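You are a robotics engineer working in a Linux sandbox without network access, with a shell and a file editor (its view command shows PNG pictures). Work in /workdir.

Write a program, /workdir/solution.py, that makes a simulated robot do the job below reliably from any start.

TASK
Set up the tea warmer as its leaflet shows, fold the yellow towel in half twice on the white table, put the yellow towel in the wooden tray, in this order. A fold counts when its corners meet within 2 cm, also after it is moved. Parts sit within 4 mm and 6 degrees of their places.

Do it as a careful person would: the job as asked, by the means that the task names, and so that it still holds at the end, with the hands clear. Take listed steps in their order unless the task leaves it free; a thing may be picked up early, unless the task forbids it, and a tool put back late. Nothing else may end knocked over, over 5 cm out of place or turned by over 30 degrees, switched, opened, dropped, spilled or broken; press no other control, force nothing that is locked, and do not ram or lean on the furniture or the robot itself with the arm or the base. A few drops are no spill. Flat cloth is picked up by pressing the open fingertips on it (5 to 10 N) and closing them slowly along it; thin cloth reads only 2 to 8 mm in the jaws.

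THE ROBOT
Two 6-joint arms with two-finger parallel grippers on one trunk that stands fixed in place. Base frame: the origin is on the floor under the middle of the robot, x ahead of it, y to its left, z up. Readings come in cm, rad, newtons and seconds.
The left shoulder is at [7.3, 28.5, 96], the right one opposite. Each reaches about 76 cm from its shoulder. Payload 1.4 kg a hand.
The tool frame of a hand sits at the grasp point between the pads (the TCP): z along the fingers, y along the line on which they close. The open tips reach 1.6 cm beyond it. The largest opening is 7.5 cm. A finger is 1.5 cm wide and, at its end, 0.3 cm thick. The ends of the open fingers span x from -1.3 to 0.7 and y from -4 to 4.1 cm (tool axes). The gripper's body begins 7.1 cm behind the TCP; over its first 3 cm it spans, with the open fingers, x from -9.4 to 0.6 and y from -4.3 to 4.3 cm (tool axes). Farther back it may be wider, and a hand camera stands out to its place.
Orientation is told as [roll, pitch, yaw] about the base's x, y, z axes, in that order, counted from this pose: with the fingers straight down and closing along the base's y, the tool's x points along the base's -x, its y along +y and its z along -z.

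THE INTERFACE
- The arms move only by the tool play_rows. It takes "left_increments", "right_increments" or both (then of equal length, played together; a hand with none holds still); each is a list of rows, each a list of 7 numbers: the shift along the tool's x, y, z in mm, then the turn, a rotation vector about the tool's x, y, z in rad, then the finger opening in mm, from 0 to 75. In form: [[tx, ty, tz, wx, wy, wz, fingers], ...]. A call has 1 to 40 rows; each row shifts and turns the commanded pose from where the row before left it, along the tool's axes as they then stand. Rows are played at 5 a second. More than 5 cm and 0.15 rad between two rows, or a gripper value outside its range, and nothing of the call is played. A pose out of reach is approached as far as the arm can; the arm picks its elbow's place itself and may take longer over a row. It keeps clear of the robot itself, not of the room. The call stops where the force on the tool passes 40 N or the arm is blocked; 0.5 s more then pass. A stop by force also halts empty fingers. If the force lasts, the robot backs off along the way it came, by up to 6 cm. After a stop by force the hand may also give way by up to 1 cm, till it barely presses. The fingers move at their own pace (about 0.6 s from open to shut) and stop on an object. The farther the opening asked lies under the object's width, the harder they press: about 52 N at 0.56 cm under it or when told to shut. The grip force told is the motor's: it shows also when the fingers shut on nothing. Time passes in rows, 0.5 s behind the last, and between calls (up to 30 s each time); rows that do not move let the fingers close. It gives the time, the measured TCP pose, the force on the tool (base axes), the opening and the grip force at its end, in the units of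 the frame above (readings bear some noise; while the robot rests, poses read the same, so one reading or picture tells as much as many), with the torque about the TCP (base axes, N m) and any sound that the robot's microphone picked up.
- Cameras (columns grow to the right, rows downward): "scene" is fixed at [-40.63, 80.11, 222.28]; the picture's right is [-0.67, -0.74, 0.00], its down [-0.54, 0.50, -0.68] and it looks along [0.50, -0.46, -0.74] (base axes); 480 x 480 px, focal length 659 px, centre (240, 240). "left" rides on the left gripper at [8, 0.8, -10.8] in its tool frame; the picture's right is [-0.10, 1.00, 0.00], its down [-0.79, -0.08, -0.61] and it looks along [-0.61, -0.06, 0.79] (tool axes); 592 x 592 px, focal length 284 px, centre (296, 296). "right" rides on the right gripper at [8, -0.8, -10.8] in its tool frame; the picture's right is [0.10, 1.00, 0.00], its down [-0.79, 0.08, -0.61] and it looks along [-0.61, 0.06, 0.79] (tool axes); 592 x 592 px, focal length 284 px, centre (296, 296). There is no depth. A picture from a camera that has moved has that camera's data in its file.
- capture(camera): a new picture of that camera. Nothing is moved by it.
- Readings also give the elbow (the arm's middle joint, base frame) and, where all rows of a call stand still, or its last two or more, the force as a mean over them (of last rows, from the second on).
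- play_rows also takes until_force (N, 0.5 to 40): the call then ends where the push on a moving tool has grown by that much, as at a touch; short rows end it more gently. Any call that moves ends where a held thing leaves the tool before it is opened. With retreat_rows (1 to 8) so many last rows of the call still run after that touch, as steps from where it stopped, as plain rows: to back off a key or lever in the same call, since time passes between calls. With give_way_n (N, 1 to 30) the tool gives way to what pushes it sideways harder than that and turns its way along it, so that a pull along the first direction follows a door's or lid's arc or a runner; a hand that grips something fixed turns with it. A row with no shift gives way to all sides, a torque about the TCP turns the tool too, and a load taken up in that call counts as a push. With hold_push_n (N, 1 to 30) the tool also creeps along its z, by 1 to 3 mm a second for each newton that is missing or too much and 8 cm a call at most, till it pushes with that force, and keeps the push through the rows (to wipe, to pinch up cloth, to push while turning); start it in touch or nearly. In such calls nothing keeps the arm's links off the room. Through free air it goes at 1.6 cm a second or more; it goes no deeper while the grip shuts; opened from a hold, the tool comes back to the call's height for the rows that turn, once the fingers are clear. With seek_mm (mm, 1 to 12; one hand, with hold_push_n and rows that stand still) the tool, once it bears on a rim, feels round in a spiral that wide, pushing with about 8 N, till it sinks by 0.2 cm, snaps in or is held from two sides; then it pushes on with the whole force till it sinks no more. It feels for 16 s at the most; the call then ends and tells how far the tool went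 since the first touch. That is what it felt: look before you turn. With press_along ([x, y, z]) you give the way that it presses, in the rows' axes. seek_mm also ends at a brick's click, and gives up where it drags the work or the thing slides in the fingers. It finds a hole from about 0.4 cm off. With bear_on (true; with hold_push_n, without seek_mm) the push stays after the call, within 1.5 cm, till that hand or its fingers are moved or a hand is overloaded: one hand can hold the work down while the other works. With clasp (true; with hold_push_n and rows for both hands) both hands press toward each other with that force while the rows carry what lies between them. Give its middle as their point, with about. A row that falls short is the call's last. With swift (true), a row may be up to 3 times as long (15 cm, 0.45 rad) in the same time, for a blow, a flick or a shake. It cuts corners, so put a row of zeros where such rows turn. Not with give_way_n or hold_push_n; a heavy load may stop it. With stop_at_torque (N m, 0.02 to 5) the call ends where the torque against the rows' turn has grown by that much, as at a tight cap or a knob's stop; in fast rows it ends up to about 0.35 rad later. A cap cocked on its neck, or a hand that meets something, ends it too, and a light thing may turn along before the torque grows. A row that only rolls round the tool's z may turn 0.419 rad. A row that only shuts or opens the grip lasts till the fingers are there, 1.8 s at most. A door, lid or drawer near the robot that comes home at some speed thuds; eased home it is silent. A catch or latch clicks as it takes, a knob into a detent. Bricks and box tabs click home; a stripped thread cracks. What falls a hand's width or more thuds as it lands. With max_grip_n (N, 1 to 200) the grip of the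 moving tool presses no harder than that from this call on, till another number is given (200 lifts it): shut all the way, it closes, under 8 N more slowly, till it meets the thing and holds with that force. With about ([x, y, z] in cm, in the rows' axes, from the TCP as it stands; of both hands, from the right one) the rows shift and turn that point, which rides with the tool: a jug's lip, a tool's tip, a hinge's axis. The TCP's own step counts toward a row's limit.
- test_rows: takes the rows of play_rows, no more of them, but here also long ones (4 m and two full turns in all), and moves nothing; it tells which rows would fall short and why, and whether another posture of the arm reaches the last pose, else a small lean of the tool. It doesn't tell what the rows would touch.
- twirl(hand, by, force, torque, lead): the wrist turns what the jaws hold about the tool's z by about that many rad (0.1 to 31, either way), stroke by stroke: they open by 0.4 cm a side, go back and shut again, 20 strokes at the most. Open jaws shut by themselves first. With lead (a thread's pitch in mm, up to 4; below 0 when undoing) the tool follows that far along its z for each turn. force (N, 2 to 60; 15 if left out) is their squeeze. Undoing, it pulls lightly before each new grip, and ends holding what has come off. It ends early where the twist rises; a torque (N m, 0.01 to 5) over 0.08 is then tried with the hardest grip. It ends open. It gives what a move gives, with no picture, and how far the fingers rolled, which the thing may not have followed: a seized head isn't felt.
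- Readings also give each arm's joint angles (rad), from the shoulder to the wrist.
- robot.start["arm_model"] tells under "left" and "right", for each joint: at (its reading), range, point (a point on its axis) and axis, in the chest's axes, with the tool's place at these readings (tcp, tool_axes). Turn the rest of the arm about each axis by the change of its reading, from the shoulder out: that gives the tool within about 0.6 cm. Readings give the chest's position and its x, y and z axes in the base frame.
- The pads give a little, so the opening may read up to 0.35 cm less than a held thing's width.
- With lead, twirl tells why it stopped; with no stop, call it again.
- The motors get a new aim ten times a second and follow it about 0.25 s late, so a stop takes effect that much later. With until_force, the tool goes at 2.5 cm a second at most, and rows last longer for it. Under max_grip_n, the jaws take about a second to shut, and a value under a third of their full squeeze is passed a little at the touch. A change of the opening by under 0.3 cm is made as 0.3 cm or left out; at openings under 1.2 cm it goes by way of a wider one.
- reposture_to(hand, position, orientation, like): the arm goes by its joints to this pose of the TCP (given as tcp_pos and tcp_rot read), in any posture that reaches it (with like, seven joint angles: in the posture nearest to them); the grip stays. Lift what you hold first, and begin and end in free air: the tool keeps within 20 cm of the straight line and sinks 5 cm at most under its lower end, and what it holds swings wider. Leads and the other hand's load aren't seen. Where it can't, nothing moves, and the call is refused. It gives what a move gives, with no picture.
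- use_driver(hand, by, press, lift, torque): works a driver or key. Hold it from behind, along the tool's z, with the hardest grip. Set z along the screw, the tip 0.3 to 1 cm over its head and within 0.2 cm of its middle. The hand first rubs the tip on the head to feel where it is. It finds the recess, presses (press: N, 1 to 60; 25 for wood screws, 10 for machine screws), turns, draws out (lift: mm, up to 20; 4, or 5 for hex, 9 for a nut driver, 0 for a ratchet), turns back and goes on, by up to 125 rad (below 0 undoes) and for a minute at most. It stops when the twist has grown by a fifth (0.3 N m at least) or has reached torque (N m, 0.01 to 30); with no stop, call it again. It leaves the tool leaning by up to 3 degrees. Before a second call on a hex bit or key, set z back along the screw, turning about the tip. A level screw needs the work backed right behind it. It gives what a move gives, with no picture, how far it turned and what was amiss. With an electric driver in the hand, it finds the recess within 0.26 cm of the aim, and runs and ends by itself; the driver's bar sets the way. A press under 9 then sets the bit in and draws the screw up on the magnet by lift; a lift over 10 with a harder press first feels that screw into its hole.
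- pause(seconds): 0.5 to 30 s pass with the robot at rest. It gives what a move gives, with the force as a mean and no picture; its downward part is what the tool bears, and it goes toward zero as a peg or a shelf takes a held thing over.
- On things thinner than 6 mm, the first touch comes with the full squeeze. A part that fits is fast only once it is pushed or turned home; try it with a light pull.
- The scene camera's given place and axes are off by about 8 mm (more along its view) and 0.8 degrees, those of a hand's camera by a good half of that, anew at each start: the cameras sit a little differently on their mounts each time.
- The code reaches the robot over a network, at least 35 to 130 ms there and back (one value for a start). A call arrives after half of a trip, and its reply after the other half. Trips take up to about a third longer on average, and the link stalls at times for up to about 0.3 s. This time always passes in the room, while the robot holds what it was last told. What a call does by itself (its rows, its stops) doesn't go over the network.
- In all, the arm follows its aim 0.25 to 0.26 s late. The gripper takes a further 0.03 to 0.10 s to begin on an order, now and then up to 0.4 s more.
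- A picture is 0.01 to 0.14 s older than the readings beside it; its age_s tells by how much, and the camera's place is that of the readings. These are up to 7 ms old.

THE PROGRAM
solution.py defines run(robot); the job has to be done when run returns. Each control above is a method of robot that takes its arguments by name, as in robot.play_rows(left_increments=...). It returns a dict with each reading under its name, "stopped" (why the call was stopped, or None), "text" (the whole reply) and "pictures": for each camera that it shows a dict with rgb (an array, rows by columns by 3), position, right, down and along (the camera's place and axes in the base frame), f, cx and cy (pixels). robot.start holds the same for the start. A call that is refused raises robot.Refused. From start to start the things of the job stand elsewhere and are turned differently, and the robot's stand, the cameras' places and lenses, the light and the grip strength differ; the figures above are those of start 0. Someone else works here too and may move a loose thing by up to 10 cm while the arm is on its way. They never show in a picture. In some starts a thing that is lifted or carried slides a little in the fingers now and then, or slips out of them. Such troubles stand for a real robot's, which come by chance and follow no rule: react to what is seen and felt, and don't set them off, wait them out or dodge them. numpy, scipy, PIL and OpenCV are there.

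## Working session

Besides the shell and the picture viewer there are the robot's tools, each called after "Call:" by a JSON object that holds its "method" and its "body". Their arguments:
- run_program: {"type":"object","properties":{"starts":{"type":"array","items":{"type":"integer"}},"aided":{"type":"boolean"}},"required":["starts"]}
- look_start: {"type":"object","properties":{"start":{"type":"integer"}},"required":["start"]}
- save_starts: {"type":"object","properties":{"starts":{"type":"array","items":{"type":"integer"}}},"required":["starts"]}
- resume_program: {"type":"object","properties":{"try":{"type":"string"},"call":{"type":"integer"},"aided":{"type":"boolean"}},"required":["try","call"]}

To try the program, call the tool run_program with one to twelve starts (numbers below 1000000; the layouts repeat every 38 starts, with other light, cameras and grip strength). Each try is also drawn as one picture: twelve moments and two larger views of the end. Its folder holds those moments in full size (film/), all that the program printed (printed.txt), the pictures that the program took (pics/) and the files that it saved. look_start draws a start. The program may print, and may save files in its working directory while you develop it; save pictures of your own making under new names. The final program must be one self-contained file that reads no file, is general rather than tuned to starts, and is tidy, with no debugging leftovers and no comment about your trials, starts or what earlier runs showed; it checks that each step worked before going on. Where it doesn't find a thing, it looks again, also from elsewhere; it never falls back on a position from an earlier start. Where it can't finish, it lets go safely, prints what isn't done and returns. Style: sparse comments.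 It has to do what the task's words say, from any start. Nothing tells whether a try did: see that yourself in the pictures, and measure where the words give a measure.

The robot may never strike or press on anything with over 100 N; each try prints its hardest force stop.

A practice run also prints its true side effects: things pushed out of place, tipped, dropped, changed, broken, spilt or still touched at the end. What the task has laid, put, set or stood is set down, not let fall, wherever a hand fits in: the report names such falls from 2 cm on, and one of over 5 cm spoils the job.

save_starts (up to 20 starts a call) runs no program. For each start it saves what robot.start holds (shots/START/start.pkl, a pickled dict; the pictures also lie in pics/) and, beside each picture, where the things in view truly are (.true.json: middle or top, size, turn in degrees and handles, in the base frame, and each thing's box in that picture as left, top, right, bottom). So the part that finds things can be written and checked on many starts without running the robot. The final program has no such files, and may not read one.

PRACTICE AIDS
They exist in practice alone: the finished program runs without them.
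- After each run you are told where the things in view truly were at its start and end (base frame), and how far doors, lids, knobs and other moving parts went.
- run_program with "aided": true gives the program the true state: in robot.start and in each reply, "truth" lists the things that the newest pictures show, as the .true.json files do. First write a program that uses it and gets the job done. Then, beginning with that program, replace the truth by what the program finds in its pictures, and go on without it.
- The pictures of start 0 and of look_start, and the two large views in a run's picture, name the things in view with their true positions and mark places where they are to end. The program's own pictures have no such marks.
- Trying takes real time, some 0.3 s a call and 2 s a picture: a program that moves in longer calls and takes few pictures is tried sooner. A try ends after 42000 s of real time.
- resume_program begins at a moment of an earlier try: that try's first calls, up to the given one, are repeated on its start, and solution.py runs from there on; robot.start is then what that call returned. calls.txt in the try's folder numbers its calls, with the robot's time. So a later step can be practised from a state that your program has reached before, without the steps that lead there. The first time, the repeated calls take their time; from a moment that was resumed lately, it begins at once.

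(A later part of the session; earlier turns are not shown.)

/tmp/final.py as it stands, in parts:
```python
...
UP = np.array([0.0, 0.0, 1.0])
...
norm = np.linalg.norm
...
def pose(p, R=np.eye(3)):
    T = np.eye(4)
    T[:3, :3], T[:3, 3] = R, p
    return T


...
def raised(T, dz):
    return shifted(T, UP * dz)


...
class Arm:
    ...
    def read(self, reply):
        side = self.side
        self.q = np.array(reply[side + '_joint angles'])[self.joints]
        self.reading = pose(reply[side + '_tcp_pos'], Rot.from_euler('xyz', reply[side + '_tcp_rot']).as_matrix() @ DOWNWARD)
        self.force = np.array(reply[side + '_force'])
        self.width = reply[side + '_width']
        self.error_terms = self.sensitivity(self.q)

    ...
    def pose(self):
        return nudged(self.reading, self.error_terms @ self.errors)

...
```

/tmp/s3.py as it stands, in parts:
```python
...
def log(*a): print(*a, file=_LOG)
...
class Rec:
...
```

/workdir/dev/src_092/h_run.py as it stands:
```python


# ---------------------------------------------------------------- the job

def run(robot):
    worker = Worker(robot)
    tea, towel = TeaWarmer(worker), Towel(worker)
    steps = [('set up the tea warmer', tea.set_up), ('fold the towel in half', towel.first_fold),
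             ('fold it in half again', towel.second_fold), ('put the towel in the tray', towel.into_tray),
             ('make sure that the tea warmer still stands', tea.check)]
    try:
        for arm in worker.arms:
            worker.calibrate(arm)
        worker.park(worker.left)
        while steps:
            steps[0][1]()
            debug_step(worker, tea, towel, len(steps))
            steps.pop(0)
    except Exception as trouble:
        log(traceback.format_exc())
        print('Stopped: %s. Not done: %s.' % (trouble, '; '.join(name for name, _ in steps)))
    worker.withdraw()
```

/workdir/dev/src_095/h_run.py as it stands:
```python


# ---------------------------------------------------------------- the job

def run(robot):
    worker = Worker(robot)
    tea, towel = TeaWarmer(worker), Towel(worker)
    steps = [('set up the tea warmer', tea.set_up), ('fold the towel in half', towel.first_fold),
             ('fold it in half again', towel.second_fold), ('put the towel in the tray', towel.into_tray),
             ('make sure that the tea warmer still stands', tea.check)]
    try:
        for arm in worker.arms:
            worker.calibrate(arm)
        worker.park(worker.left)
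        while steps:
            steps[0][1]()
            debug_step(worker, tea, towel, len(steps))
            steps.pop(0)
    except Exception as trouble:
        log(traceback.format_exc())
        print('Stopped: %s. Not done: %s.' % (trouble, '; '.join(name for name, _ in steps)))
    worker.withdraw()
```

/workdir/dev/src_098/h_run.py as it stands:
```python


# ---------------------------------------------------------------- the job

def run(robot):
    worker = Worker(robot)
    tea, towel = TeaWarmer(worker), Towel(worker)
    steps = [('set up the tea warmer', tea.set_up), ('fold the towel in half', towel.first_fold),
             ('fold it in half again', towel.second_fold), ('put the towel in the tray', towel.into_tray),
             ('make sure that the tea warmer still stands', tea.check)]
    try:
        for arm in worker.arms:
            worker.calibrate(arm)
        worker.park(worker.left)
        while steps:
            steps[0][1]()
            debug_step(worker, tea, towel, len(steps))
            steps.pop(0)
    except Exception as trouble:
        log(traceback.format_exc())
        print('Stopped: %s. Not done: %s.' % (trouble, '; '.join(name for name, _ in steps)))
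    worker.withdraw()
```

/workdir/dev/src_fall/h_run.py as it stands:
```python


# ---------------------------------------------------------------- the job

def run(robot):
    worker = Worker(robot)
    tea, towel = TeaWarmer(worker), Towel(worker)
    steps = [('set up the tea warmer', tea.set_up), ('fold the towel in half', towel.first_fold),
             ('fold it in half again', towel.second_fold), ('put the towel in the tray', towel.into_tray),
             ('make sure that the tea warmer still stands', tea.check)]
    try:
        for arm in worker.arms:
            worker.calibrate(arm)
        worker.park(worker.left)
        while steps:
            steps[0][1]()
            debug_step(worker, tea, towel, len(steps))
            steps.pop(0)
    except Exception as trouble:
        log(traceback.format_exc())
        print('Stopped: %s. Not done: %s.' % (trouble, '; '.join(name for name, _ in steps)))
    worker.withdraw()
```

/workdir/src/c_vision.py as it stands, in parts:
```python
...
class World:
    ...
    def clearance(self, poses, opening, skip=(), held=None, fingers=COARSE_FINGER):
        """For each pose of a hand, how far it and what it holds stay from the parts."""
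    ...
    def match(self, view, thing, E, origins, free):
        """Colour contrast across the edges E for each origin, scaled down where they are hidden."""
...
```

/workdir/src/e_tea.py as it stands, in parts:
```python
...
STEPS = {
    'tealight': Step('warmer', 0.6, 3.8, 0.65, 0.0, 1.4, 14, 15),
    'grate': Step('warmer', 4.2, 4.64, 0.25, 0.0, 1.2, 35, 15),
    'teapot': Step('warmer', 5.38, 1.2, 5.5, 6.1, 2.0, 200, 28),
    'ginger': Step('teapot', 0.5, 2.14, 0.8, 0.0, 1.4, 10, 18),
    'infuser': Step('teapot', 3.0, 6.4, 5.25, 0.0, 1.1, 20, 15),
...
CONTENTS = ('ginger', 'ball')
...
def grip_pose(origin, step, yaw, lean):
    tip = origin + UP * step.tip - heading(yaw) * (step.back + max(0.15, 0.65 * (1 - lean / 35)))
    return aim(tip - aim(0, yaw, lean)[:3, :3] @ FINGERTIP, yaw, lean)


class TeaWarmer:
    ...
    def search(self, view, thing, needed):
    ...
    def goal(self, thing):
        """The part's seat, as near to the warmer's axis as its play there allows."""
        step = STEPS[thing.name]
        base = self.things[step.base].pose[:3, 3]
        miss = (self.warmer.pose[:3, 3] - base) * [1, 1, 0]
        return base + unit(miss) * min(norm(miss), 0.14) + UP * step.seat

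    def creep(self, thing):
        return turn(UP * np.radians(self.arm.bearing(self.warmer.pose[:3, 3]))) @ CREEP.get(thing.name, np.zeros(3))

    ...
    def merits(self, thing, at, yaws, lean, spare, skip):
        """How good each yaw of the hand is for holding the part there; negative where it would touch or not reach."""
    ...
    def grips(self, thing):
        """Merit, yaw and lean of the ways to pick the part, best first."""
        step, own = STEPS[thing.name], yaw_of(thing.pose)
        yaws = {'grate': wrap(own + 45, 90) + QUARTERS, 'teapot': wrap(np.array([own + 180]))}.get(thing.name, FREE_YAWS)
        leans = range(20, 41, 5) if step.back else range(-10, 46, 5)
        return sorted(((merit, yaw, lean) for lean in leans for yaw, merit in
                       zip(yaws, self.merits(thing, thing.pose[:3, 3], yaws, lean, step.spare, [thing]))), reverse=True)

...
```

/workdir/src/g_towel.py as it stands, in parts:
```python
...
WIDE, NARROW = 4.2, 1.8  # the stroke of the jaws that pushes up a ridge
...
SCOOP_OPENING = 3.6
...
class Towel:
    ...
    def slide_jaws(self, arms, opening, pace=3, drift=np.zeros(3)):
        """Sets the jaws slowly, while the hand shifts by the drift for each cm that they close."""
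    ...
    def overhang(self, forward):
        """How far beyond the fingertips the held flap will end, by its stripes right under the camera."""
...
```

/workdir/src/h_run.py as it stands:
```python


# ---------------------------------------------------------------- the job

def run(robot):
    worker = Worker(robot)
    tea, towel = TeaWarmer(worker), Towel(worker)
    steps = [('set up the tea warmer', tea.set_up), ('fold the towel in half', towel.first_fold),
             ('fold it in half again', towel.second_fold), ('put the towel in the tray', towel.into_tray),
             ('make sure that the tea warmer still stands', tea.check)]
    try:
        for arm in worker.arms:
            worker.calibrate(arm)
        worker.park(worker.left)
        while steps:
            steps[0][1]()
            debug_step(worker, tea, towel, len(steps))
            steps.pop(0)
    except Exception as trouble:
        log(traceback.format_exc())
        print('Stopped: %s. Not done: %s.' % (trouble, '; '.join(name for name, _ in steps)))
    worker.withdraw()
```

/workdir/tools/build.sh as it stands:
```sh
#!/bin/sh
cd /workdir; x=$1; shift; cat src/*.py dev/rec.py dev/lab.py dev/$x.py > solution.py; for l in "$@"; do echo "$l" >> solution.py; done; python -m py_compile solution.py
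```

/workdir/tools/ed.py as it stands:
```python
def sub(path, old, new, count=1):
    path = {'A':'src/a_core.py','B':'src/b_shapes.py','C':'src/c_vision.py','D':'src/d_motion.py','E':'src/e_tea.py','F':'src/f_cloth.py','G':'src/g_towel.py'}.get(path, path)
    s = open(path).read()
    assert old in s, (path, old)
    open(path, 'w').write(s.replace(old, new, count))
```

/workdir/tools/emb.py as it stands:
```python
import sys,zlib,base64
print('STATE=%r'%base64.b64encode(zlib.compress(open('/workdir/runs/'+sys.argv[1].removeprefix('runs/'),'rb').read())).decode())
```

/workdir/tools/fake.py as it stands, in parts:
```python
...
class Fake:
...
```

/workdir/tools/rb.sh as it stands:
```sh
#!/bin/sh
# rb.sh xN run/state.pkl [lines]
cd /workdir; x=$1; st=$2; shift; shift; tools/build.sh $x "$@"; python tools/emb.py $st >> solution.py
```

```bash
cd /workdir && cat > /tmp/dr2.py <<'EOF'
import sys,glob,re,numpy as np
np.set_printoptions(precision=2,suppress=True,linewidth=200)
def parse(l):
    m=re.search(r'0-3 \[(.*?)\] 1-2 \[(.*?)\] flap \[(.*?)\] max (\S+) top (\S+)',l); a,b,f=[np.array(m[i].split(),float) for i in (1,2,3)]
    return np.r_[a[1],b[1],f,float(m[5])]
rows=[]
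for r in sys.argv[1:]:
    for d in sorted(glob.glob(f'/workdir/runs/{r}_*')):
        L={k:l for l in open(d+'/dev.txt') for k in ('turned','end ','taken #','on rim','touched','under') if l.startswith('RESULT '+k)}
        if len(L)<6: continue
        a,t,o,b=[parse(L[k]) for k in ('turned','taken #','on rim','end ')]
        w=[l.split()[-1] for l in open(d+'/dev.txt') if re.match(r'RESULT taken [\d.]+$',l)][-1]
        rows.append(((b-a)[3],f"{d[14:].replace('_start','/'):8} top {a[4]} taken {(t-a)[[0,1,3,4]]} end {(b-a)[[0,3]]} w {w} {L['touched'][15:19]} {L['under'][13:33]}"))
for k,s in sorted(rows): print(s)
EOF
python /tmp/dr2.py 096 097 098 102 103
```

```text
102/108  top 2.6 taken [-0.2  0.  -0.1  0.4] end [-1.1 -0.5] w 0.18 0.7  [ 0.5  -2.5  -0.42] 
096/71   top 2.5 taken [-0.4  0.  -0.2  0.4] end [-1.  -0.3] w 0.22 0.5  [ 0.51 -1.97 -0.53] 
096/60   top 2.7 taken [-0.1  0.1 -0.1  0.6] end [-1.1 -0.3] w 0.28 0.3  [ 0.28 -2.42 -0.53] 
097/73   top 2.4 taken [-0.1   0.   -0.05  0.6 ] end [-1.  -0.3] w 0.26 0.3  [ 0.15 -2.6  -0.59] 
102/132  top 3.1 taken [-0.1  0.1  0.   0.5] end [-0.9 -0.3] w 0.2 0.4  [ 0.83 -2.1  -0.32] 
097/93   top 2.5 taken [0.  0.  0.  0.8] end [-0.5  -0.25] w 0.2 0.3  [ 0.45 -2.02 -0.61] 
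098/80   top 2.9 taken [-0.1   0.   -0.05  1.1 ] end [-1.1  -0.25] w 0.3 0.4  [ 0.6  -1.68 -0.43] 
097/84   top 2.4 taken [-0.3  0.1 -0.1  0.4] end [-0.9 -0.2] w 0.22 1.1  [ 0.89 -1.78 -0.46] 
096/56   top 2.7 taken [-0.1  0.1  0.   0.4] end [-0.6  -0.15] w 0.26 1.3  [ 0.98 -1.75 -0.44] 
098/85   top 2.8 taken [-0.1   0.   -0.05  0.8 ] end [-0.7 -0.1] w 0.3 0.5  [ 0.43 -2.   -0.21] 
103/144  top 2.9 taken [0.  0.  0.  0.5] end [ 0.1 -0.1] w 0.26 0.3  [ 0.52 -2.03 -0.3 ] 
098/79   top 2.6 taken [ 0.   -0.1  -0.05  0.8 ] end [-0.7  -0.05] w 0.24 0.4  [ 0.66 -1.61 -0.33] 
103/147  top 3.3 taken [-0.1   0.   -0.05  0.8 ] end [-0.9  -0.05] w 0.27 0.2  [ 0.29 -2.03 -0.24] 
103/129  top 3.1 taken [0.  0.  0.  0.7] end [-0.9  -0.05] w 0.78 0.3  [ 0.36 -2.29 -0.43] 
098/83   top 2.7 taken [-0.1   0.   -0.05  0.4 ] end [-0.9  -0.05] w 0.24 0.8  [ 0.8  -2.08 -0.41] 
103/135  top 2.5 taken [-0.2  0.  -0.1  0.9] end [-0.8  -0.05] w 0.28 0.6  [ 0.63 -2.17 -0.2 ] 
103/150  top 2.4 taken [-0.2  0.  -0.1  0.6] end [-0.9  -0.05] w 0.23 0.4  [ 0.61 -1.98 -0.37] 
103/159  top 2.8 taken [-0.1   0.   -0.05  0.9 ] end [-0.7  -0.05] w 0.23 0.9  [ 0.52 -2.03 -0.73] 
096/45   top 3.0 taken [0.  0.  0.  0.4] end [-0.6  0. ] w 0.24 0.9  [ 0.85 -1.8  -0.71] 
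097/63   top 2.5 taken [-0.1 -0.1 -0.1  0.5] end [-0.8  0. ] w 0.29 0.1  [ 0.18 -2.27 -0.35] 
098/86   top 2.4 taken [-0.1   0.   -0.05  0.7 ] end [-0.6   0.05] w 0.24 0.7  [ 0.66 -2.01 -0.37] 
096/65   top 2.8 taken [ 0.   -0.1  -0.05  0.6 ] end [-0.6   0.05] w 0.28 0.5  [ 0.58 -1.89 -0.32] 
097/38   top 2.4 taken [0.1 0.1 0.  0.7] end [0.1  0.05] w 0.24 0.1  [ 0.5  -2.24 -0.53] 
097/42   top 3.0 taken [-0.1 -0.1  0.   0.9] end [-0.9   0.05] w 0.28 0.4  [ 0.65 -1.34 -0.51] 
098/81   top 2.4 taken [0.  0.  0.  0.9] end [0.1  0.05] w 0.26 0.2  [ 0.34 -1.85 -0.57] 
098/88   top 2.4 taken [-0.1   0.    0.05  0.9 ] end [0.   0.05] w 0.24 -0.0 [ 0.43 -1.99 -0.43] 
098/87   top 3.1 taken [ 0.   -0.1  -0.05  0.9 ] end [-0.6   0.05] w 0.29 -0.1 [ 0.43 -2.02 -0.28] 
103/123  top 2.8 taken [-0.1   0.    0.05  1.  ] end [-0.8   0.05] w 0.3 0.8  [ 0.54 -2.06 -0.44] 
098/89   top 2.5 taken [-0.1  0.1  0.   0.9] end [-0.7   0.05] w 0.25 0.4  [ 0.45 -2.29 -0.41] 
097/90   top 2.5 taken [0.  0.  0.  0.5] end [0.2 0.1] w 0.29 0.8  [ 0.79 -1.86 -0.49] 
097/75   top 2.9 taken [-0.1   0.    0.05  0.4 ] end [-0.4  0.1] w 0.25 0.3  [ 0.22 -2.51 -0.56] 
098/77   top 2.6 taken [0.  0.  0.  0.7] end [0.2 0.1] w 0.3 0.1  [ 0.38 -2.34 -0.19] 
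102/111  top 2.8 taken [-0.1   0.    0.05  0.8 ] end [-1.   0.1] w 0.3 0.4  [ 0.51 -1.93 -0.6 ] 
103/141  top 2.7 taken [-0.1   0.   -0.05  0.7 ] end [0.2 0.1] w 0.24 0.2  [ 0.63 -2.14 -0.36] 
103/111  top 2.9 taken [-0.2  0.   0.   0.3] end [-0.8   0.15] w 0.33 0.2  [ 0.51 -1.89 -0.64] 
102/105  top 2.7 taken [-0.1   0.   -0.05  0.7 ] end [-0.7   0.15] w 0.32 0.6  [ 0.72 -2.09 -0.69] 
103/156  top 2.8 taken [-0.1 -0.1  0.   1. ] end [-0.8   0.15] w 0.32 0.4  [ 0.5  -1.81 -0.44] 
097/44   top 2.8 taken [0.  0.  0.  0.5] end [0.1 0.2] w 0.23 0.4  [ 0.58 -2.14 -0.39] 
096/68   top 2.7 taken [-0.2  -0.1  -0.05  0.9 ] end [-0.8  0.2] w 0.28 -0.0 [ 0.46 -2.1  -0.42] 
102/114  top 2.5 taken [-0.1   0.   -0.05  1.  ] end [-0.5  0.2] w 0.32 0.6  [ 0.51 -2.42 -0.47] 
097/74   top 2.6 taken [0.  0.  0.  0.6] end [-0.6   0.25] w 0.33 0.3  [ 0.63 -1.89 -0.47] 
096/57   top 2.7 taken [-0.3 -0.1  0.1  0.7] end [-0.8   0.25] w 0.25 0.3  [ 0.79 -2.09 -0.24] 
096/58   top 2.4 taken [ 0.   -0.1   0.05  1.1 ] end [-0.4   0.25] w 0.3 0.2  [ 0.52 -1.77 -0.62] 
097/96   top 2.5 taken [ 0.    0.1  -0.05  0.9 ] end [-0.8   0.25] w 0.25 0.3  [ 0.18 -2.31 -0.4 ] 
102/102  top 2.8 taken [-0.1   0.   -0.05  0.5 ] end [0.1  0.25] w 0.26 0.9  [ 0.73 -1.92 -0.46] 
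102/117  top 2.9 taken [ 0.   -0.1   0.05  0.5 ] end [-0.4   0.25] w 0.19 0.4  [ 0.63 -1.65 -0.35] 
098/76   top 2.3 taken [0.  0.  0.  0.9] end [0.   0.25] w 0.24 0.4  [ 0.7  -2.05 -0.39] 
096/66   top 2.9 taken [0.  0.  0.  0.4] end [0.4 0.3] w 0.25 0.2  [ 0.41 -2.08 -0.39] 
096/67   top 3.0 taken [-0.2  0.  -0.1  0. ] end [0.3  0.35] w 0.19 1.2  [ 0.35 -2.28 -0.45] 
096/62   top 3.1 taken [0.  0.  0.  0.3] end [0.6 0.4] w 0.23 0.6  [ 0.68 -1.84 -0.72] 
103/138  top 2.8 taken [-0.2  0.   0.1  1.3] end [-0.5  0.4] w 0.29 0.5  [ 0.79 -1.82 -0.57] 
102/120  top 2.0 taken [ 0.   0.  -0.1  1.4] end [0.   0.45] w 0.27 0.1  [ 0.78 -1.91 -0.36] 
098/78   top 2.7 taken [-0.1   0.   -0.05  1.1 ] end [-0.4   0.55] w 0.3 -0.4 [ 0.22 -2.19 -0.63] 
102/126  top 2.4 taken [-0.1   0.    0.05  0.4 ] end [0.1 0.8] w 0.33 0.1  [ 0.54 -2.06 -0.24] 
103/153  top 3.6 taken [ 0.1   0.    0.35 -0.6 ] end [0.4  1.35] w 0.28 0.5  [ 0.93 -2.08 -0.56] 
```

```bash
cd /workdir && cat > tools/bias.py <<'EOF'
"""bias.py RUN... : best shift of the flap, by the end states"""
import sys,glob,re,numpy as np
np.set_printoptions(precision=2,suppress=True,linewidth=200)
def parse(l):
    m=re.search(r'0-3 \[(.*?)\] 1-2 \[(.*?)\] flap \[(.*?)\] max (\S+)',l); a,b,f=[np.array(m[i].split(),float) for i in (1,2,3)]
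    return np.array([np.r_[f+a[:2]/2,1.0+a[2]],np.r_[b/2,.6],np.r_[-b/2,.75],np.r_[f-a[:2]/2,1.0]])
S=[];N=[]
for r in sys.argv[1:]:
    for d in sorted(glob.glob(f'/workdir/runs/{r}_*')):
        L=[l for l in open(d+'/dev.txt') if l.startswith('RESULT end ')]
        if L and not any(k in d for k in ('098_start86','098_start87','102_start117')): S.append(parse(L[0])); N.append(d[14:])
S=np.array(S); print(len(S)); print(S.mean(0)); print(S.std(0))
for dy in (-.4,-.2,0,.2):
    for dx in (0,.15,.3,.45,.6):
        C=S.copy(); C[:,[0,3],:2]+=[dx,dy]; m=np.sort(np.linalg.norm(C[:,:,None]-C[:,None],axis=3).max((1,2)))
        print(dx,dy,'mean',m.mean().round(2),'top',m[-7:])
EOF
python tools/bias.py 096 097 098 102 103
```

```text
52
[[-0.24 -0.24  1.28]
 [ 0.37 -0.09  0.6 ]
 [-0.37  0.09  0.75]
 [-0.05  0.17  1.  ]]
[[0.5  0.62 0.05]
 [0.09 0.08 0.  ]
 [0.09 0.08 0.  ]
 [0.37 0.49 0.  ]]
0 -0.4 mean 1.4 top [1.8  1.84 1.88 1.9  1.92 2.   2.62]
0.15 -0.4 mean 1.37 top [1.78 1.82 1.85 1.88 1.94 1.97 2.5 ]
0.3 -0.4 mean 1.39 top [1.82 1.83 1.88 1.92 2.   2.02 2.39]
0.45 -0.4 mean 1.42 top [1.89 1.91 1.98 1.99 2.07 2.08 2.27]
0.6 -0.4 mean 1.48 top [1.97 2.   2.07 2.09 2.15 2.16 2.17]
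0 -0.2 mean 1.32 top [1.68 1.71 1.74 1.86 1.91 2.09 2.73]
0.15 -0.2 mean 1.29 top [1.68 1.73 1.76 1.77 1.78 1.97 2.62]
0.3 -0.2 mean 1.3 top [1.66 1.75 1.75 1.83 1.84 1.86 2.51]
0.45 -0.2 mean 1.34 top [1.75 1.75 1.83 1.86 1.91 1.91 2.4 ]
0.6 -0.2 mean 1.4 top [1.83 1.86 1.92 1.97 1.99 2.   2.3 ]
0 0 mean 1.28 top [1.59 1.68 1.76 1.91 1.94 2.2  2.85]
0.15 0 mean 1.25 top [1.6  1.61 1.64 1.77 1.8  2.08 2.74]
0.3 0 mean 1.25 top [1.63 1.64 1.66 1.67 1.67 1.97 2.64]
0.45 0 mean 1.29 top [1.62 1.69 1.75 1.75 1.76 1.87 2.54]
0.6 0 mean 1.35 top [1.74 1.77 1.78 1.84 1.85 1.87 2.45]
0 0.2 mean 1.28 top [1.64 1.76 1.86 1.97 1.99 2.31 2.98]
0.15 0.2 mean 1.25 top [1.56 1.64 1.75 1.84 1.86 2.2  2.88]
0.3 0.2 mean 1.25 top [1.53 1.55 1.64 1.71 1.72 2.1  2.78]
0.45 0.2 mean 1.28 top [1.59 1.59 1.6  1.62 1.65 2.   2.69]
0.6 0.2 mean 1.35 top [1.67 1.69 1.72 1.73 1.78 1.91 2.6 ]
```

```bash
cd /workdir && for d in runs/103_*; do grep -hE '^RESULT (fold2|turned)' $d/dev.txt | sed 's/.*flap/flap/; s/max.*//' | tr '\n' ' '; grep -hE '^RESULT (overhang|dragged)' $d/dev.txt | cut -d' ' -f2-3 | tr '\n' ' '; echo; done
```

```text
flap [ 0.5 -0.3]  flap [-0.3  -0.35]  overhang 4.28 dragged 0.0 
flap [ 0.1 -0.3]  flap [-0.3  -0.05]  overhang 4.18 dragged 0.1 
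flap [-0.05  0.  ]  flap [-0.05  0.1 ]  overhang 4.55 dragged -0.01 
flap [-0.    0.55]  flap [ 0.45 -0.1 ]  overhang 3.87 dragged 1.93 dragged 0.7 dragged 0.45 
flap [-0.1 -0.8]  flap [-0.8   0.15]  overhang 4.03 dragged 0.39 
flap [ 0.6  -0.05]  flap [-0.1  -0.55]  overhang 4.26 dragged 0.1 
flap [ 0.65 -0.15]  flap [-0.25 -0.6 ]  overhang 4.22 dragged 0.0 
flap [-0.4 -0.6]  flap [-0.65  0.55]  overhang 4.18 dragged 0.59 dragged 0.0 
flap [ 0.4 -0.3]  flap [-0.4 -0.4]  overhang 3.82 dragged 0.05 
flap [-0.15 -0.7 ]  flap [-0.85  0.2 ]  overhang 3.79 dragged 0.93 dragged 0.4 dragged -0.0 
flap [-0.1  0. ]  flap [-0.05  0.15]  overhang 4.32 dragged -0.0 
flap [-0.45 -0.55]  flap [-0.5   0.45]  overhang 2.57 dragged -0.0 
```

```bash
cd /workdir && cat tools/fake.py | cut -c1-220; cat /tmp/t123.py | cut -c1-220; grep -c "at its end" runs/10[23]_*/dev.txt | tr '\n' ' '; for d in runs/09[78]_* runs/10[23]_*; do sed -n '1,/STATE state0/p' $d/dev.txt | awk -v d=$d '/^== step/{s=$3} /at its end|out of reach/{c[s]++} END{o=""; for(k in c) o=o" "k":"c[k]; if(o!="") print d,o}'; done
```

```text
"""Offline replay of a recorded try through the code in src (exec this; then Fake(run))."""
import sys,glob,os,cv2,numpy as np,pickle
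sys.path.insert(0,'/workdir/tools')
from recs import load
os.makedirs('/tmp/fake',exist_ok=True); os.chdir('/tmp/fake')
for _f in sorted(glob.glob('/workdir/src/*.py'))+['/workdir/dev/rec.py','/workdir/dev/lab.py','/workdir/dev/x13.py']: exec(compile(open(_f).read(),_f,'exec'))
class End(BaseException): pass
class Fake:
    class Refused(Exception): pass
    def __init__(s,run,upto=10**9):
        s.rec=load(run); s.start=s.rec[0][2]; s.i=0; s.upto=upto
        files=sorted(glob.glob(f'/workdir/runs/{run}/pics/*.png')); caps=[i for i,r in enumerate(s.rec) if r[0]=='capture']; s.files=dict(zip(caps,files[-len(caps):]))
    def __getattr__(s,name):
        def call(**k):
            s.i+=1
            if s.i>min(s.upto,len(s.rec)-1) or s.rec[s.i][0]!=name: raise End((s.i,name))
            r=s.rec[s.i][2]
            if name=='capture': r['pictures'][k['camera']]['rgb']=cv2.imread(s.files[s.i])[...,::-1].copy()
            return r
        return call
exec(open('/workdir/tools/fake.py').read()); exec(open('/workdir/src/h_run.py').read())
F=Fake(sys.argv[1],int(sys.argv[2]))
try: run(Rec(F))
except End as e: print('end',e)
runs/102_start102/dev.txt:0 runs/102_start105/dev.txt:8 runs/102_start108/dev.txt:0 runs/102_start111/dev.txt:0 runs/102_start114/dev.txt:1 runs/102_start117/dev.txt:2 runs/102_start120/dev.txt:0 runs/102_start123/dev.txt:0 runs/102_start126/dev.txt:0 runs/102_start129/dev.txt:0 runs/102_start132/dev.txt:0 runs/102_start135/dev.txt:0 runs/103_start111/dev.txt:0 runs/103_start123/dev.txt:1 runs/103_start129/dev.txt:1 runs/103_start135/dev.txt:0 runs/103_start138/dev.txt:0 runs/103_start141/dev.txt:0 runs/103_start144/dev.txt:0 runs/103_start147/dev.txt:0 runs/103_start150/dev.txt:0 runs/103_start153/dev.txt:0 runs/103_start156/dev.txt:0 runs/103_start159/dev.txt:52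 runs/098_start78  teapot:1
runs/102_start105  infuser:8
runs/103_start123  infuser:1
runs/103_start129  :1
runs/103_start159  infuser:52
```

```bash
cd /workdir && cat > /tmp/e1.py <<'EOF'
import sys; sys.path.insert(0,'/workdir/tools')
from ed import sub
sub('E','''    def merits(self, thing, at, yaws, lean, spare, skip):
        """How good each yaw of the hand is for holding the part there; negative where it would touch or not reach."""
        arm, step = self.arm, STEPS[thing.name]
        poses = [grip_pose(at, step, yaw, lean) for yaw in yaws]
        room = np.minimum(arm.room(poses), arm.room([raised(T, 5) for T in poses]) + 0.03)
        clear = np.min([self.world.clearance([raised(T, h) for T in poses], step.width + spare, skip) for h in (0, 2, 4)], axis=0)
        return (1 + np.minimum(clear, 1.5) + 8 * np.minimum(clear - 0.5, 0) + 4 * np.minimum(room, 0.2) - 20 * (room < 0.03)
''','''    def merits(self, thing, at, yaws, lean, spare, skip, rise=3.0):
        """How good each yaw of the hand is for holding the part there; negative where it would touch or not reach."""
        arm, step = self.arm, STEPS[thing.name]
        poses = [grip_pose(at, step, yaw, lean) for yaw in yaws]
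        room = np.minimum(arm.room(poses), arm.room([raised(T, rise) for T in poses]))
        clear = np.min([self.world.clearance([raised(T, h) for T in poses], step.width + spare, skip) for h in (0, 2, 4)], axis=0)
        return (1 + np.minimum(clear, 1.5) + 8 * np.minimum(clear - 0.5, 0) + np.interp(room, (0.02, 0.03, 0.12, 0.2), (-20, -0.6, 0.5, 0.8))
''')
sub('E','''self.merits(thing, at, yaws, lean, 0.6, [thing, self.warmer, *self.placed])''','''self.merits(thing, at, yaws, lean, 0.6, [thing, self.warmer, *self.placed], rise)''')
sub('E','''        at = self.goal(thing) + UP * 4 * (thing.name in CONTENTS)
''','''        at, rise = self.goal(thing) + UP * 4 * (thing.name in CONTENTS), 7.5 if thing.name == 'infuser' else 3.0
''')
sub('E','''        return pose(self.goal(thing) - 2 * self.creep(thing) + UP * height - R @ thing.pose[:3, 3], R)
''','''        T = pose(self.goal(thing) - 2 * self.creep(thing) + UP * height - R @ thing.pose[:3, 3], R)
        return T
''')
EOF
python /tmp/e1.py && cat > /tmp/t159.py <<'EOF'
exec(open('/workdir/tools/fake.py').read()); exec(open('/workdir/src/h_run.py').read())
_plan=TeaWarmer.plan
def plan(self,thing):
    r=_plan(self,thing)
    if thing.name=='infuser':
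        step=STEPS['infuser']; G=self.grips(thing)
        for lean in (5,10,15,20,25):
            T=grip_pose(self.goal(thing),step,0,lean); g=[x for x in G if x[2]==lean][0]
            print(lean,'pick',np.round(g,2),'room',self.arm.room([T,raised(T,5),raised(T,7.5)]),'merit',self.merits(thing,self.goal(thing),np.array([0.]),lean,.6,[thing,self.warmer,*self.placed],7.5))
        print('chosen',r); raise End
    return r
TeaWarmer.plan=plan
F=Fake(sys.argv[1])
try: run(Rec(F))
except End as e: print('end',e)
EOF
(python /tmp/t159.py 103_start159 > /tmp/o1 2>&1 &  python /tmp/t159.py 102_start105 > /tmp/o2 2>&1; wait); cat /tmp/o1 /tmp/o2 | cut -c1-200; grep 'plan infuser' runs/102_start105/dev.txt runs/103_start123/dev.txt
```

```text
5 pick [  2.82 -50.     5.  ] room [ 0.21 -1.   -1.  ] merit [-17.67]
10 pick [  2.37 -50.    10.  ] room [ 0.42  0.19 -0.05] merit [-17.59]
15 pick [ 1.88 90.   15.  ] room [0.6  0.4  0.27] merit [3.3]
20 pick [ 2.4 90.  20. ] room [0.77 0.57 0.47] merit [3.21]
25 pick [ 2.46 90.   25.  ] room [0.92 0.74 0.64] merit [3.13]
chosen (np.float64(90.0), np.float64(0.0), 25)
end 
5 pick [  2.72 -50.     5.  ] room [ 0.09 -1.   -1.  ] merit [-17.67]
10 pick [  2.44 -50.    10.  ] room [ 0.34  0.06 -1.  ] merit [-17.59]
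15 pick [  2.09 -50.    15.  ] room [0.53 0.32 0.18] merit [3.22]
20 pick [ 2.12 90.   20.  ] room [0.69 0.5  0.39] merit [3.21]
25 pick [ 2.48 90.   25.  ] room [0.85 0.67 0.57] merit [3.13]
chosen (np.float64(90.0), np.float64(0.0), 25)
end 
runs/102_start105/dev.txt:   plan infuser 7.49 [-50.   0.  10.] 
runs/103_start123/dev.txt:   plan infuser 8.37 [-50.   0.   5.] 
```

```bash
cd /workdir && for d in runs/09[78]_* runs/10[23]_*; do awk -v d=${d#runs/} '/^== step/{s=$3} s=="infuser" && /plan infuser/{p=$0} s=="infuser" && /   down/{q=$0; n++} s=="infuser" && /^TRUTH/{t=$0; sub(/.*teapo/,"",t); sub(/\| ginge[^|]*/,"",t); sub(/   plan infuser/,"",p); sub(/.*\] drop/,"drop",q); print d,p,n,substr(q,1,14),t; exit}' $d/dev.txt; done | sed 's/  */ /g' | awk '{print $(NF>0?5:1), $0}' | cut -d' ' -f2- | grep -E ' (2[05]|30|35)\. ?\]' 
```

```text
097_start42 8.81 [10. 10. 20.] 1 drop 0.2 None :0.1,0.1,-0.0 y0 | infus:0.1,0.0,0.0
097_start63 8.49 [70. 10. 20.] 1 drop 0.4 None :0.1,0.0,-0.0 y0 | infus:-0.1,0.0,0.0
097_start84 8.24 [50. 0. 30.] 1 drop 1.0 None :-0.2,0.1,-0.0 y-1 | infus:0.1,0.0,0.0
098_start78 8.09 [90. 10. 20.] 1 drop 0.8 None :-0.1,-0.1,-0.0 y0 | infus:0.0,0.0,0.0
098_start79 9.6 [ 0. 10. 20.] 1 drop 0.6 None :0.0,0.1,-0.0 y-1 | infus:-0.2,0.1,0.0
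098_start80 8.81 [10. 10. 20.] 1 drop 0.3000000 :0.0,0.1,-0.0 y0 | infus:0.2,0.1,0.0
098_start83 7.78 [90. 0. 25.] 1 drop 0.8 None :0.0,0.0,-0.0 y0 | infus:0.1,0.1,0.0
098_start89 8.48 [70. 10. 20.] 1 drop 0.6 None :-0.1,0.1,-0.0 y1 | infus:0.0,0.0,0.0
102_start102 8.12 [40. 0. 35.] 1 drop 0.8 None :0.3,0.1,-0.0 y-1 | infus:0.1,0.0,0.0
102_start111 8.43 [70. 10. 20.] 1 drop 0.3000000 :0.1,0.0,-0.0 y1 | infus:0.0,0.3,0.0
102_start117 9.6 [ 0. 10. 20.] 1 drop 0.8 None :0.2,0.2,-0.0 y0 | infus:0.2,0.1,0.0
102_start132 7.65 [70. 0. 35.] 1 drop 0.5 None :0.0,0.1,-0.0 y0 | infus:0.0,0.0,0.0
103_start111 8.43 [70. 10. 20.] 1 drop 0.3000000 :0.0,0.0,-0.0 y1 | infus:0.1,0.1,0.0
103_start141 8.32 [50. 10. 25.] 1 drop 0.9 None :-0.1,0.1,-0.0 y1 | infus:-0.4,0.0,0.0
103_start156 8.83 [10. 10. 20.] 1 drop 0.2 None :0.0,0.1,-0.0 y-1 | infus:0.2,0.0,0.0
```

```bash
cd /workdir && cat > /tmp/e2.py <<'EOF'
import sys; sys.path.insert(0,'/workdir/tools')
from ed import sub
sub('E','rise=3.0):','rise=5):')
sub('E','arm.room([raised(T, rise) for T in poses]))','arm.room([raised(T, rise) for T in poses]) + 0.03)')
sub('E','np.interp(room, (0.02, 0.03, 0.12, 0.2), (-20, -0.6, 0.5, 0.8))','4 * np.minimum(room, 0.2) - 20 * (room < 0.03)')
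sub('E',"7.5 if thing.name == 'infuser' else 3.0","9 if thing.name == 'infuser' else 5")
sub('E','''        T = pose(self.goal(thing) - 2 * self.creep(thing) + UP * height - R @ thing.pose[:3, 3], R)
        return T
''','''        return pose(self.goal(thing) - 2 * self.creep(thing) + UP * height - R @ thing.pose[:3, 3], R)
''')
sub('G','(self.overhang(forward) - 0.45)','(self.overhang(forward) - 0.2)')
EOF
python /tmp/e2.py; tools/rb.sh x22 runs/103_start153/state2.pkl "K=dict(aside=-0.3,drift=0.75,inside=1.1,opening=4.2)"
```

```text
(no output)
```

Call:
{"method": "resume_program", "body": {"try": "103_start153", "call": 386, "aided": true}}

```text
start 153: the program ran to its end; ended at 548 s after 26 calls; force stops 0; side effects: none; picture: runs/107_start153/film.png
truly, at the start (base frame, cm): green tea warmer middle [49.0, -24.5, 76.5], turned -45.0 degrees; tealight middle [37.5, -28.0, 74.8], turned -90.0 degrees; cross grate middle [33.6, -41.2, 74.6], turned -54.0 degrees; green teapot middle [48.4, -49.0, 78.4], turned -174.0 degrees; ginger piece middle [37.0, -22.2, 74.8], turned -85.0 degrees; steel infuser middle [52.2, -36.5, 77.0], turned -101.0 degrees; blooming tea ball middle [30.6, -19.1, 76.0], turned -87.0 degrees; green teapot lid middle [31.6, -55.9, 75.9], turned -101.0 degrees; yellow towel middle [46.5, 2.9, 74.1], its own corners [[30.4, 21.2, 74.2], [31.6, -15.0, 74.3], [61.7, -14.9, 74.1], [60.5, 21.4, 74.1]], 100% lying open; white table top [51.5, -8.0, 74.0], turned -90.0 degrees; towel tray top [45.1, 33.1, 74.5], turned 3.0 degrees; little dish middle [30.6, -19.1, 74.6], turned -87.0 degrees; lower tree half middle [40.5, -76.1, 78.7], turned -90.0 degrees; gingerbread roof middle [26.5, -80.5, 75.2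], turned 0.0 degrees; gingerbread fence middle [35.5, -80.5, 76.9], turned -90.0 degrees; wooden tray middle [45.1, 33.1, 75.2], turned 3.0 degrees
truly, at the end (base frame, cm): green tea warmer middle [49.0, -24.5, 76.5], turned -45.0 degrees; tealight middle [48.9, -24.5, 75.4], turned -89.0 degrees; cross grate middle [49.0, -24.5, 78.8], turned -45.0 degrees; green teapot middle [48.8, -24.6, 83.8], turned -135.0 degrees; green teapot lid middle [49.0, -24.3, 89.6], turned -81.0 degrees; yellow towel middle [43.5, 33.1, 75.0], its own corners [[35.6, 24.8, 75.2], [36.9, 24.5, 74.6], [36.3, 24.8, 74.8], [35.9, 25.3, 75.0]], 26% lying open; white table top [51.5, -8.0, 74.0], turned -90.0 degrees; towel tray top [45.1, 32.9, 74.5], turned 3.0 degrees; wooden tray middle [45.1, 32.9, 75.2], turned 3.0 degrees; little dish middle [30.6, -19.1, 74.6], turned -87.0 degrees; lower tree half middle [40.5, -76.1, 78.7], turned -90.0 degrees
```

```bash
cd /workdir && grep -hE '^RESULT' runs/107_*/dev.txt | cut -c8-130; tools/rb.sh x22 runs/102_start126/state2.pkl "K=dict(drift=0.75,inside=1.1,opening=4.2)"
```

```text
before # 368 0-3 [-0.6 -0.1  0.4] 1-2 [ 0.5 -0.1] flap [-0.85  0.2 ] max 1.6 top 3.6
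under # 374 0-3 [-0.6 -0.1  0.4] 1-2 [ 0.5 -0.1] flap [-0.85  0.2 ] max 1.6 top 3.6
taken 0.27 # 380 0-3 [-0.6 -0.1  0.3] 1-2 [ 0.6 -0.1] flap [-0.8  0.2] max 1.5 top 3.9
grip [43.13  2.18 76.9 ] [43.59 23.67] [-0.08  1.  ] [-0.16  0.99]
before rim # 382 0-3 [-0.5 -0.1  0.3] 1-2 [0.6 0. ] flap [-0.75  0.25] max 1.4 top 4.4
inside # 384 0-3 [-0.3 -0.5  0.2] 1-2 [ 0.6 -0.3] flap [-0.75  0.5 ] max 1.4 top 6.0
end # 389 0-3 [-0.3 -0.5  0.2] 1-2 [ 0.6 -0.3] flap [-0.85  0.4 ] max 1.5 top 4.5
```

Call:
{"method": "resume_program", "body": {"try": "102_start126", "call": 382, "aided": true}}

```text
start 126: the program ran to its end; ended at 528 s after 26 calls; force stops 0; side effects: none; picture: runs/108_start126/film.png
truly, at the start (base frame, cm): green tea warmer middle [44.0, -24.5, 76.5], turned -45.0 degrees; tealight middle [32.3, -27.3, 74.8], turned -89.0 degrees; cross grate middle [28.0, -36.6, 74.6], turned -45.0 degrees; green teapot middle [41.5, -46.5, 78.4], turned 179.0 degrees; ginger piece middle [23.8, -34.6, 74.8], turned -93.0 degrees; steel infuser middle [43.0, -35.5, 77.0], turned -90.0 degrees; blooming tea ball middle [27.8, -19.6, 76.0], turned -93.0 degrees; green teapot lid middle [25.7, -55.0, 75.9], turned -112.0 degrees; yellow towel middle [41.5, 2.9, 74.1], its own corners [[25.4, 21.2, 74.2], [26.6, -15.0, 74.3], [56.7, -14.9, 74.1], [55.5, 21.4, 74.1]], 100% lying open; white table top [46.5, -8.0, 74.0], turned -90.0 degrees; towel tray top [44.8, 32.6, 74.5], turned 0.0 degrees; little dish middle [27.8, -19.6, 74.6], turned -93.0 degrees; wooden tray middle [44.8, 32.6, 75.2], turned 0.0 degrees
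truly, at the end (base frame, cm): green tea warmer middle [44.0, -24.5, 76.5], turned -45.0 degrees; tealight middle [44.2, -24.4, 75.6], turned -88.0 degrees; cross grate middle [43.9, -24.5, 78.8], turned -45.0 degrees; green teapot middle [44.1, -24.5, 83.8], turned -135.0 degrees; steel infuser middle [43.9, -24.5, 85.4], turned -40.0 degrees; green teapot lid middle [43.8, -24.6, 89.6], turned -92.0 degrees; yellow towel middle [44.4, 33.0, 75.0], its own corners [[36.4, 24.8, 75.2], [37.1, 25.0, 74.6], [36.3, 25.2, 74.8], [36.4, 25.9, 75.0]], 25% lying open; white table top [46.5, -8.0, 74.0], turned -90.0 degrees; towel tray top [44.8, 32.5, 74.5], turned 0.0 degrees; wooden tray middle [44.8, 32.5, 75.2], turned 0.0 degrees; little dish middle [27.8, -19.6, 74.6], turned -93.0 degrees; teapot leaflet middle [63.9, -38.0, 85.4], turned -90.0 degrees; lower tree half middle [35.5, -76.1, 78.7], turned -90.0 degrees
```

```bash
cd /workdir && grep -hE '^RESULT' runs/108_*/dev.txt | cut -c8-130
```

```text
before # 368 0-3 [-0.4  0.1  0.3] 1-2 [ 0.7 -0.2] flap [-0.45  0.25] max 1.3 top 2.4
under # 374 0-3 [-0.4  0.1  0.3] 1-2 [ 0.7 -0.2] flap [-0.45  0.25] max 1.3 top 2.4
taken 0.26 # 380 0-3 [-0.3 -0.2  0.3] 1-2 [ 0.7 -0.1] flap [-0.4   0.15] max 1.1 top 3.4
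grip [41.31  3.51 76.74] [43.56 23.04] [-0.  1.] [0.04 1.  ]
before rim # 382 0-3 [-0.3 -0.2  0.3] 1-2 [ 0.7 -0.2] flap [-0.5  0.1] max 1.2 top 3.9
inside # 384 0-3 [-0.2 -0.5  0.3] 1-2 [ 0.7 -0.2] flap [-0.45  0.45] max 1.2 top 5.6
end # 389 0-3 [ 0.  -1.1  0.2] 1-2 [ 0.8 -0.2] flap [-0.3   0.25] max 1.2 top 3.1
```

```bash
cd /workdir && cat > /tmp/e3.py <<'EOF'
import sys; sys.path.insert(0,'/workdir/tools')
from ed import sub
sub('G','worker, arm, C, opening = self.worker, self.left, self.corners, SCOOP_OPENING','worker, arm, C, opening = self.worker, self.left, self.corners, WIDE')
sub('G','''        self.slide_jaws([arm], 0.0, 2)
        log('RESULT taken',''','''        self.slide_jaws([arm], 0.0, 2, -0.2 * np.r_[out, 0])  # so the upper finger does not rake the top layers outward
        log('RESULT taken',''')
sub('G','for inside in (1.2, 1.7, 2.2):','for inside in (1.1, 1.6, 2.1):')
EOF
python /tmp/e3.py; for d in runs/09[678]_* runs/10[23]_*; do echo "${d#runs/} $(grep '^TRUTH' $d/dev.txt | tail -1 | sed 's/| ginge[^|]*//; s/| ball[^|]*//; s/TRUTH//')"; done | grep -E 'teali:[^|]*(0\.[2-9]|t[0-9])|grate:[^|]*(0\.[2-9]|t[0-9])|teapo:[^|]*(0\.[3-9]|t[0-9])|infus:[^|]*(0\.[3-9]|t[0-9])|lid:[^|]*(0\.[3-9]|t[0-9])'; sed -n '/== step tealight/,/== step grate/p' runs/102_start126/dev.txt | grep -vE '^  #|met ' | cut -c1-200
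```

```text
096_start45  teali:0.1,0.1,0.0 | grate:0.0,0.0,-0.0 y0 | teapo:0.1,0.1,-0.0 y1 | infus:0.2,0.0,0.0 | lid:0.3,0.1,0.1
096_start55  teali:0.1,-0.1,0.0 | grate:0.0,0.0,-0.0 y0 | teapo:0.1,-0.1,-0.0 y1 | infus:0.3,0.1,0.0 
096_start58  teali:0.0,0.0,0.0 | grate:0.0,0.0,-0.0 y0 | teapo:0.0,0.1,-0.0 y0 | infus:0.3,0.3,0.0 | lid:0.4,0.2,0.1
096_start60  teali:0.1,-0.1,0.0 | grate:0.0,-0.1,-0.0 y0 | teapo:-0.1,0.0,-0.0 y1 | infus:0.0,0.2,0.0 | lid:0.1,0.3,0.1
096_start71  teali:0.0,0.0,0.0 | grate:0.0,-0.1,-0.0 y0 | teapo:0.0,0.1,-0.0 y0 | infus:0.2,0.3,0.0 | lid:0.3,0.4,0.1
097_start74  teali:0.1,0.0,0.0 | grate:0.0,-0.1,-0.0 y0 | teapo:0.2,0.2,-0.0 y0 | infus:0.3,0.1,0.0 | lid:0.3,0.2,0.1
097_start75  teali:0.2,0.1,0.2 t7 | grate:-0.1,0.0,-0.0 y0 | teapo:0.1,0.0,-0.0 y1 | infus:-0.1,0.0,0.0 | lid:0.0,0.2,0.1
098_start76  teali:0.0,-0.1,0.0 | grate:-0.2,0.0,-0.0 y0 | teapo:-0.1,0.0,-0.0 y0 | infus:0.0,0.0,0.0 | lid:0.0,0.1,0.1
098_start85  teali:-0.1,-0.1,0.0 | grate:-0.2,0.0,-0.0 y0 | teapo:0.1,0.0,-0.0 y0 | infus:0.1,0.0,0.0 | lid:0.0,0.0,0.1
102_start102  teali:-0.1,0.1,0.0 | grate:-0.1,0.1,-0.0 y0 | teapo:0.3,0.1,-0.0 y-1 | infus:0.1,0.0,0.0 | lid:0.0,0.0,0.1
102_start111  teali:-0.1,0.1,0.0 | grate:0.0,-0.1,-0.0 y0 | teapo:1.1,0.2,-0.0 y-1 | infus:1.0,0.2,0.0 | lid:0.9,0.1,0.1
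102_start126  teali:0.2,0.1,0.2 t8 | grate:-0.1,0.0,-0.0 y0 | teapo:0.2,0.1,-0.0 y0 | infus:-0.1,0.0,0.0 | lid:-0.2,-0.1,0.1
103_start147  teali:-0.1,0.0,0.0 | grate:0.0,0.1,-0.0 y0 | teapo:0.1,0.0,-0.0 y0 | infus:0.3,0.0,0.0 | lid:0.1,0.1,0.1
103_start156  teali:0.0,0.0,0.0 | grate:0.2,0.0,-0.0 y0 | teapo:0.0,0.1,-0.0 y-1 | infus:0.2,0.0,0.0 | lid:0.2,0.1,0.1
103_start159  teali:-0.1,-0.1,0.0 | grate:-0.1,-0.1,-0.0 y0 | teapo:-0.3,0.5,-0.0 y-4 | infus:-0.2,0.4,0.0 | lid:-0.3,0.4,0.1
== step tealight
   plan tealight 9.8 [ 0.  0. 15.] 
   travel right [ 32.06 -27.26  82.34] 0 height 90.3 miss [ 0.   -0.28 -0.31]
   at grip [ 0.03  0.06 -0.04]
   gripped 3.67
   travel right [ 43.63 -24.36  83.21] 0 height 83.2 miss [-0.31  0.07 -0.3 ]
   hover [ 0.07 -0.02  1.58  0.    0.5 ]
   hover [-0.09  0.01  0.62  0.    0.44]
   down [0.26 0.13 0.37 0.   0.87] drop 0.1 None
   PLACED tealight [0.25 0.15 0.26 0.   5.39]
TRUTH teali:0.2,0.1,0.2 t8
== step grate
```

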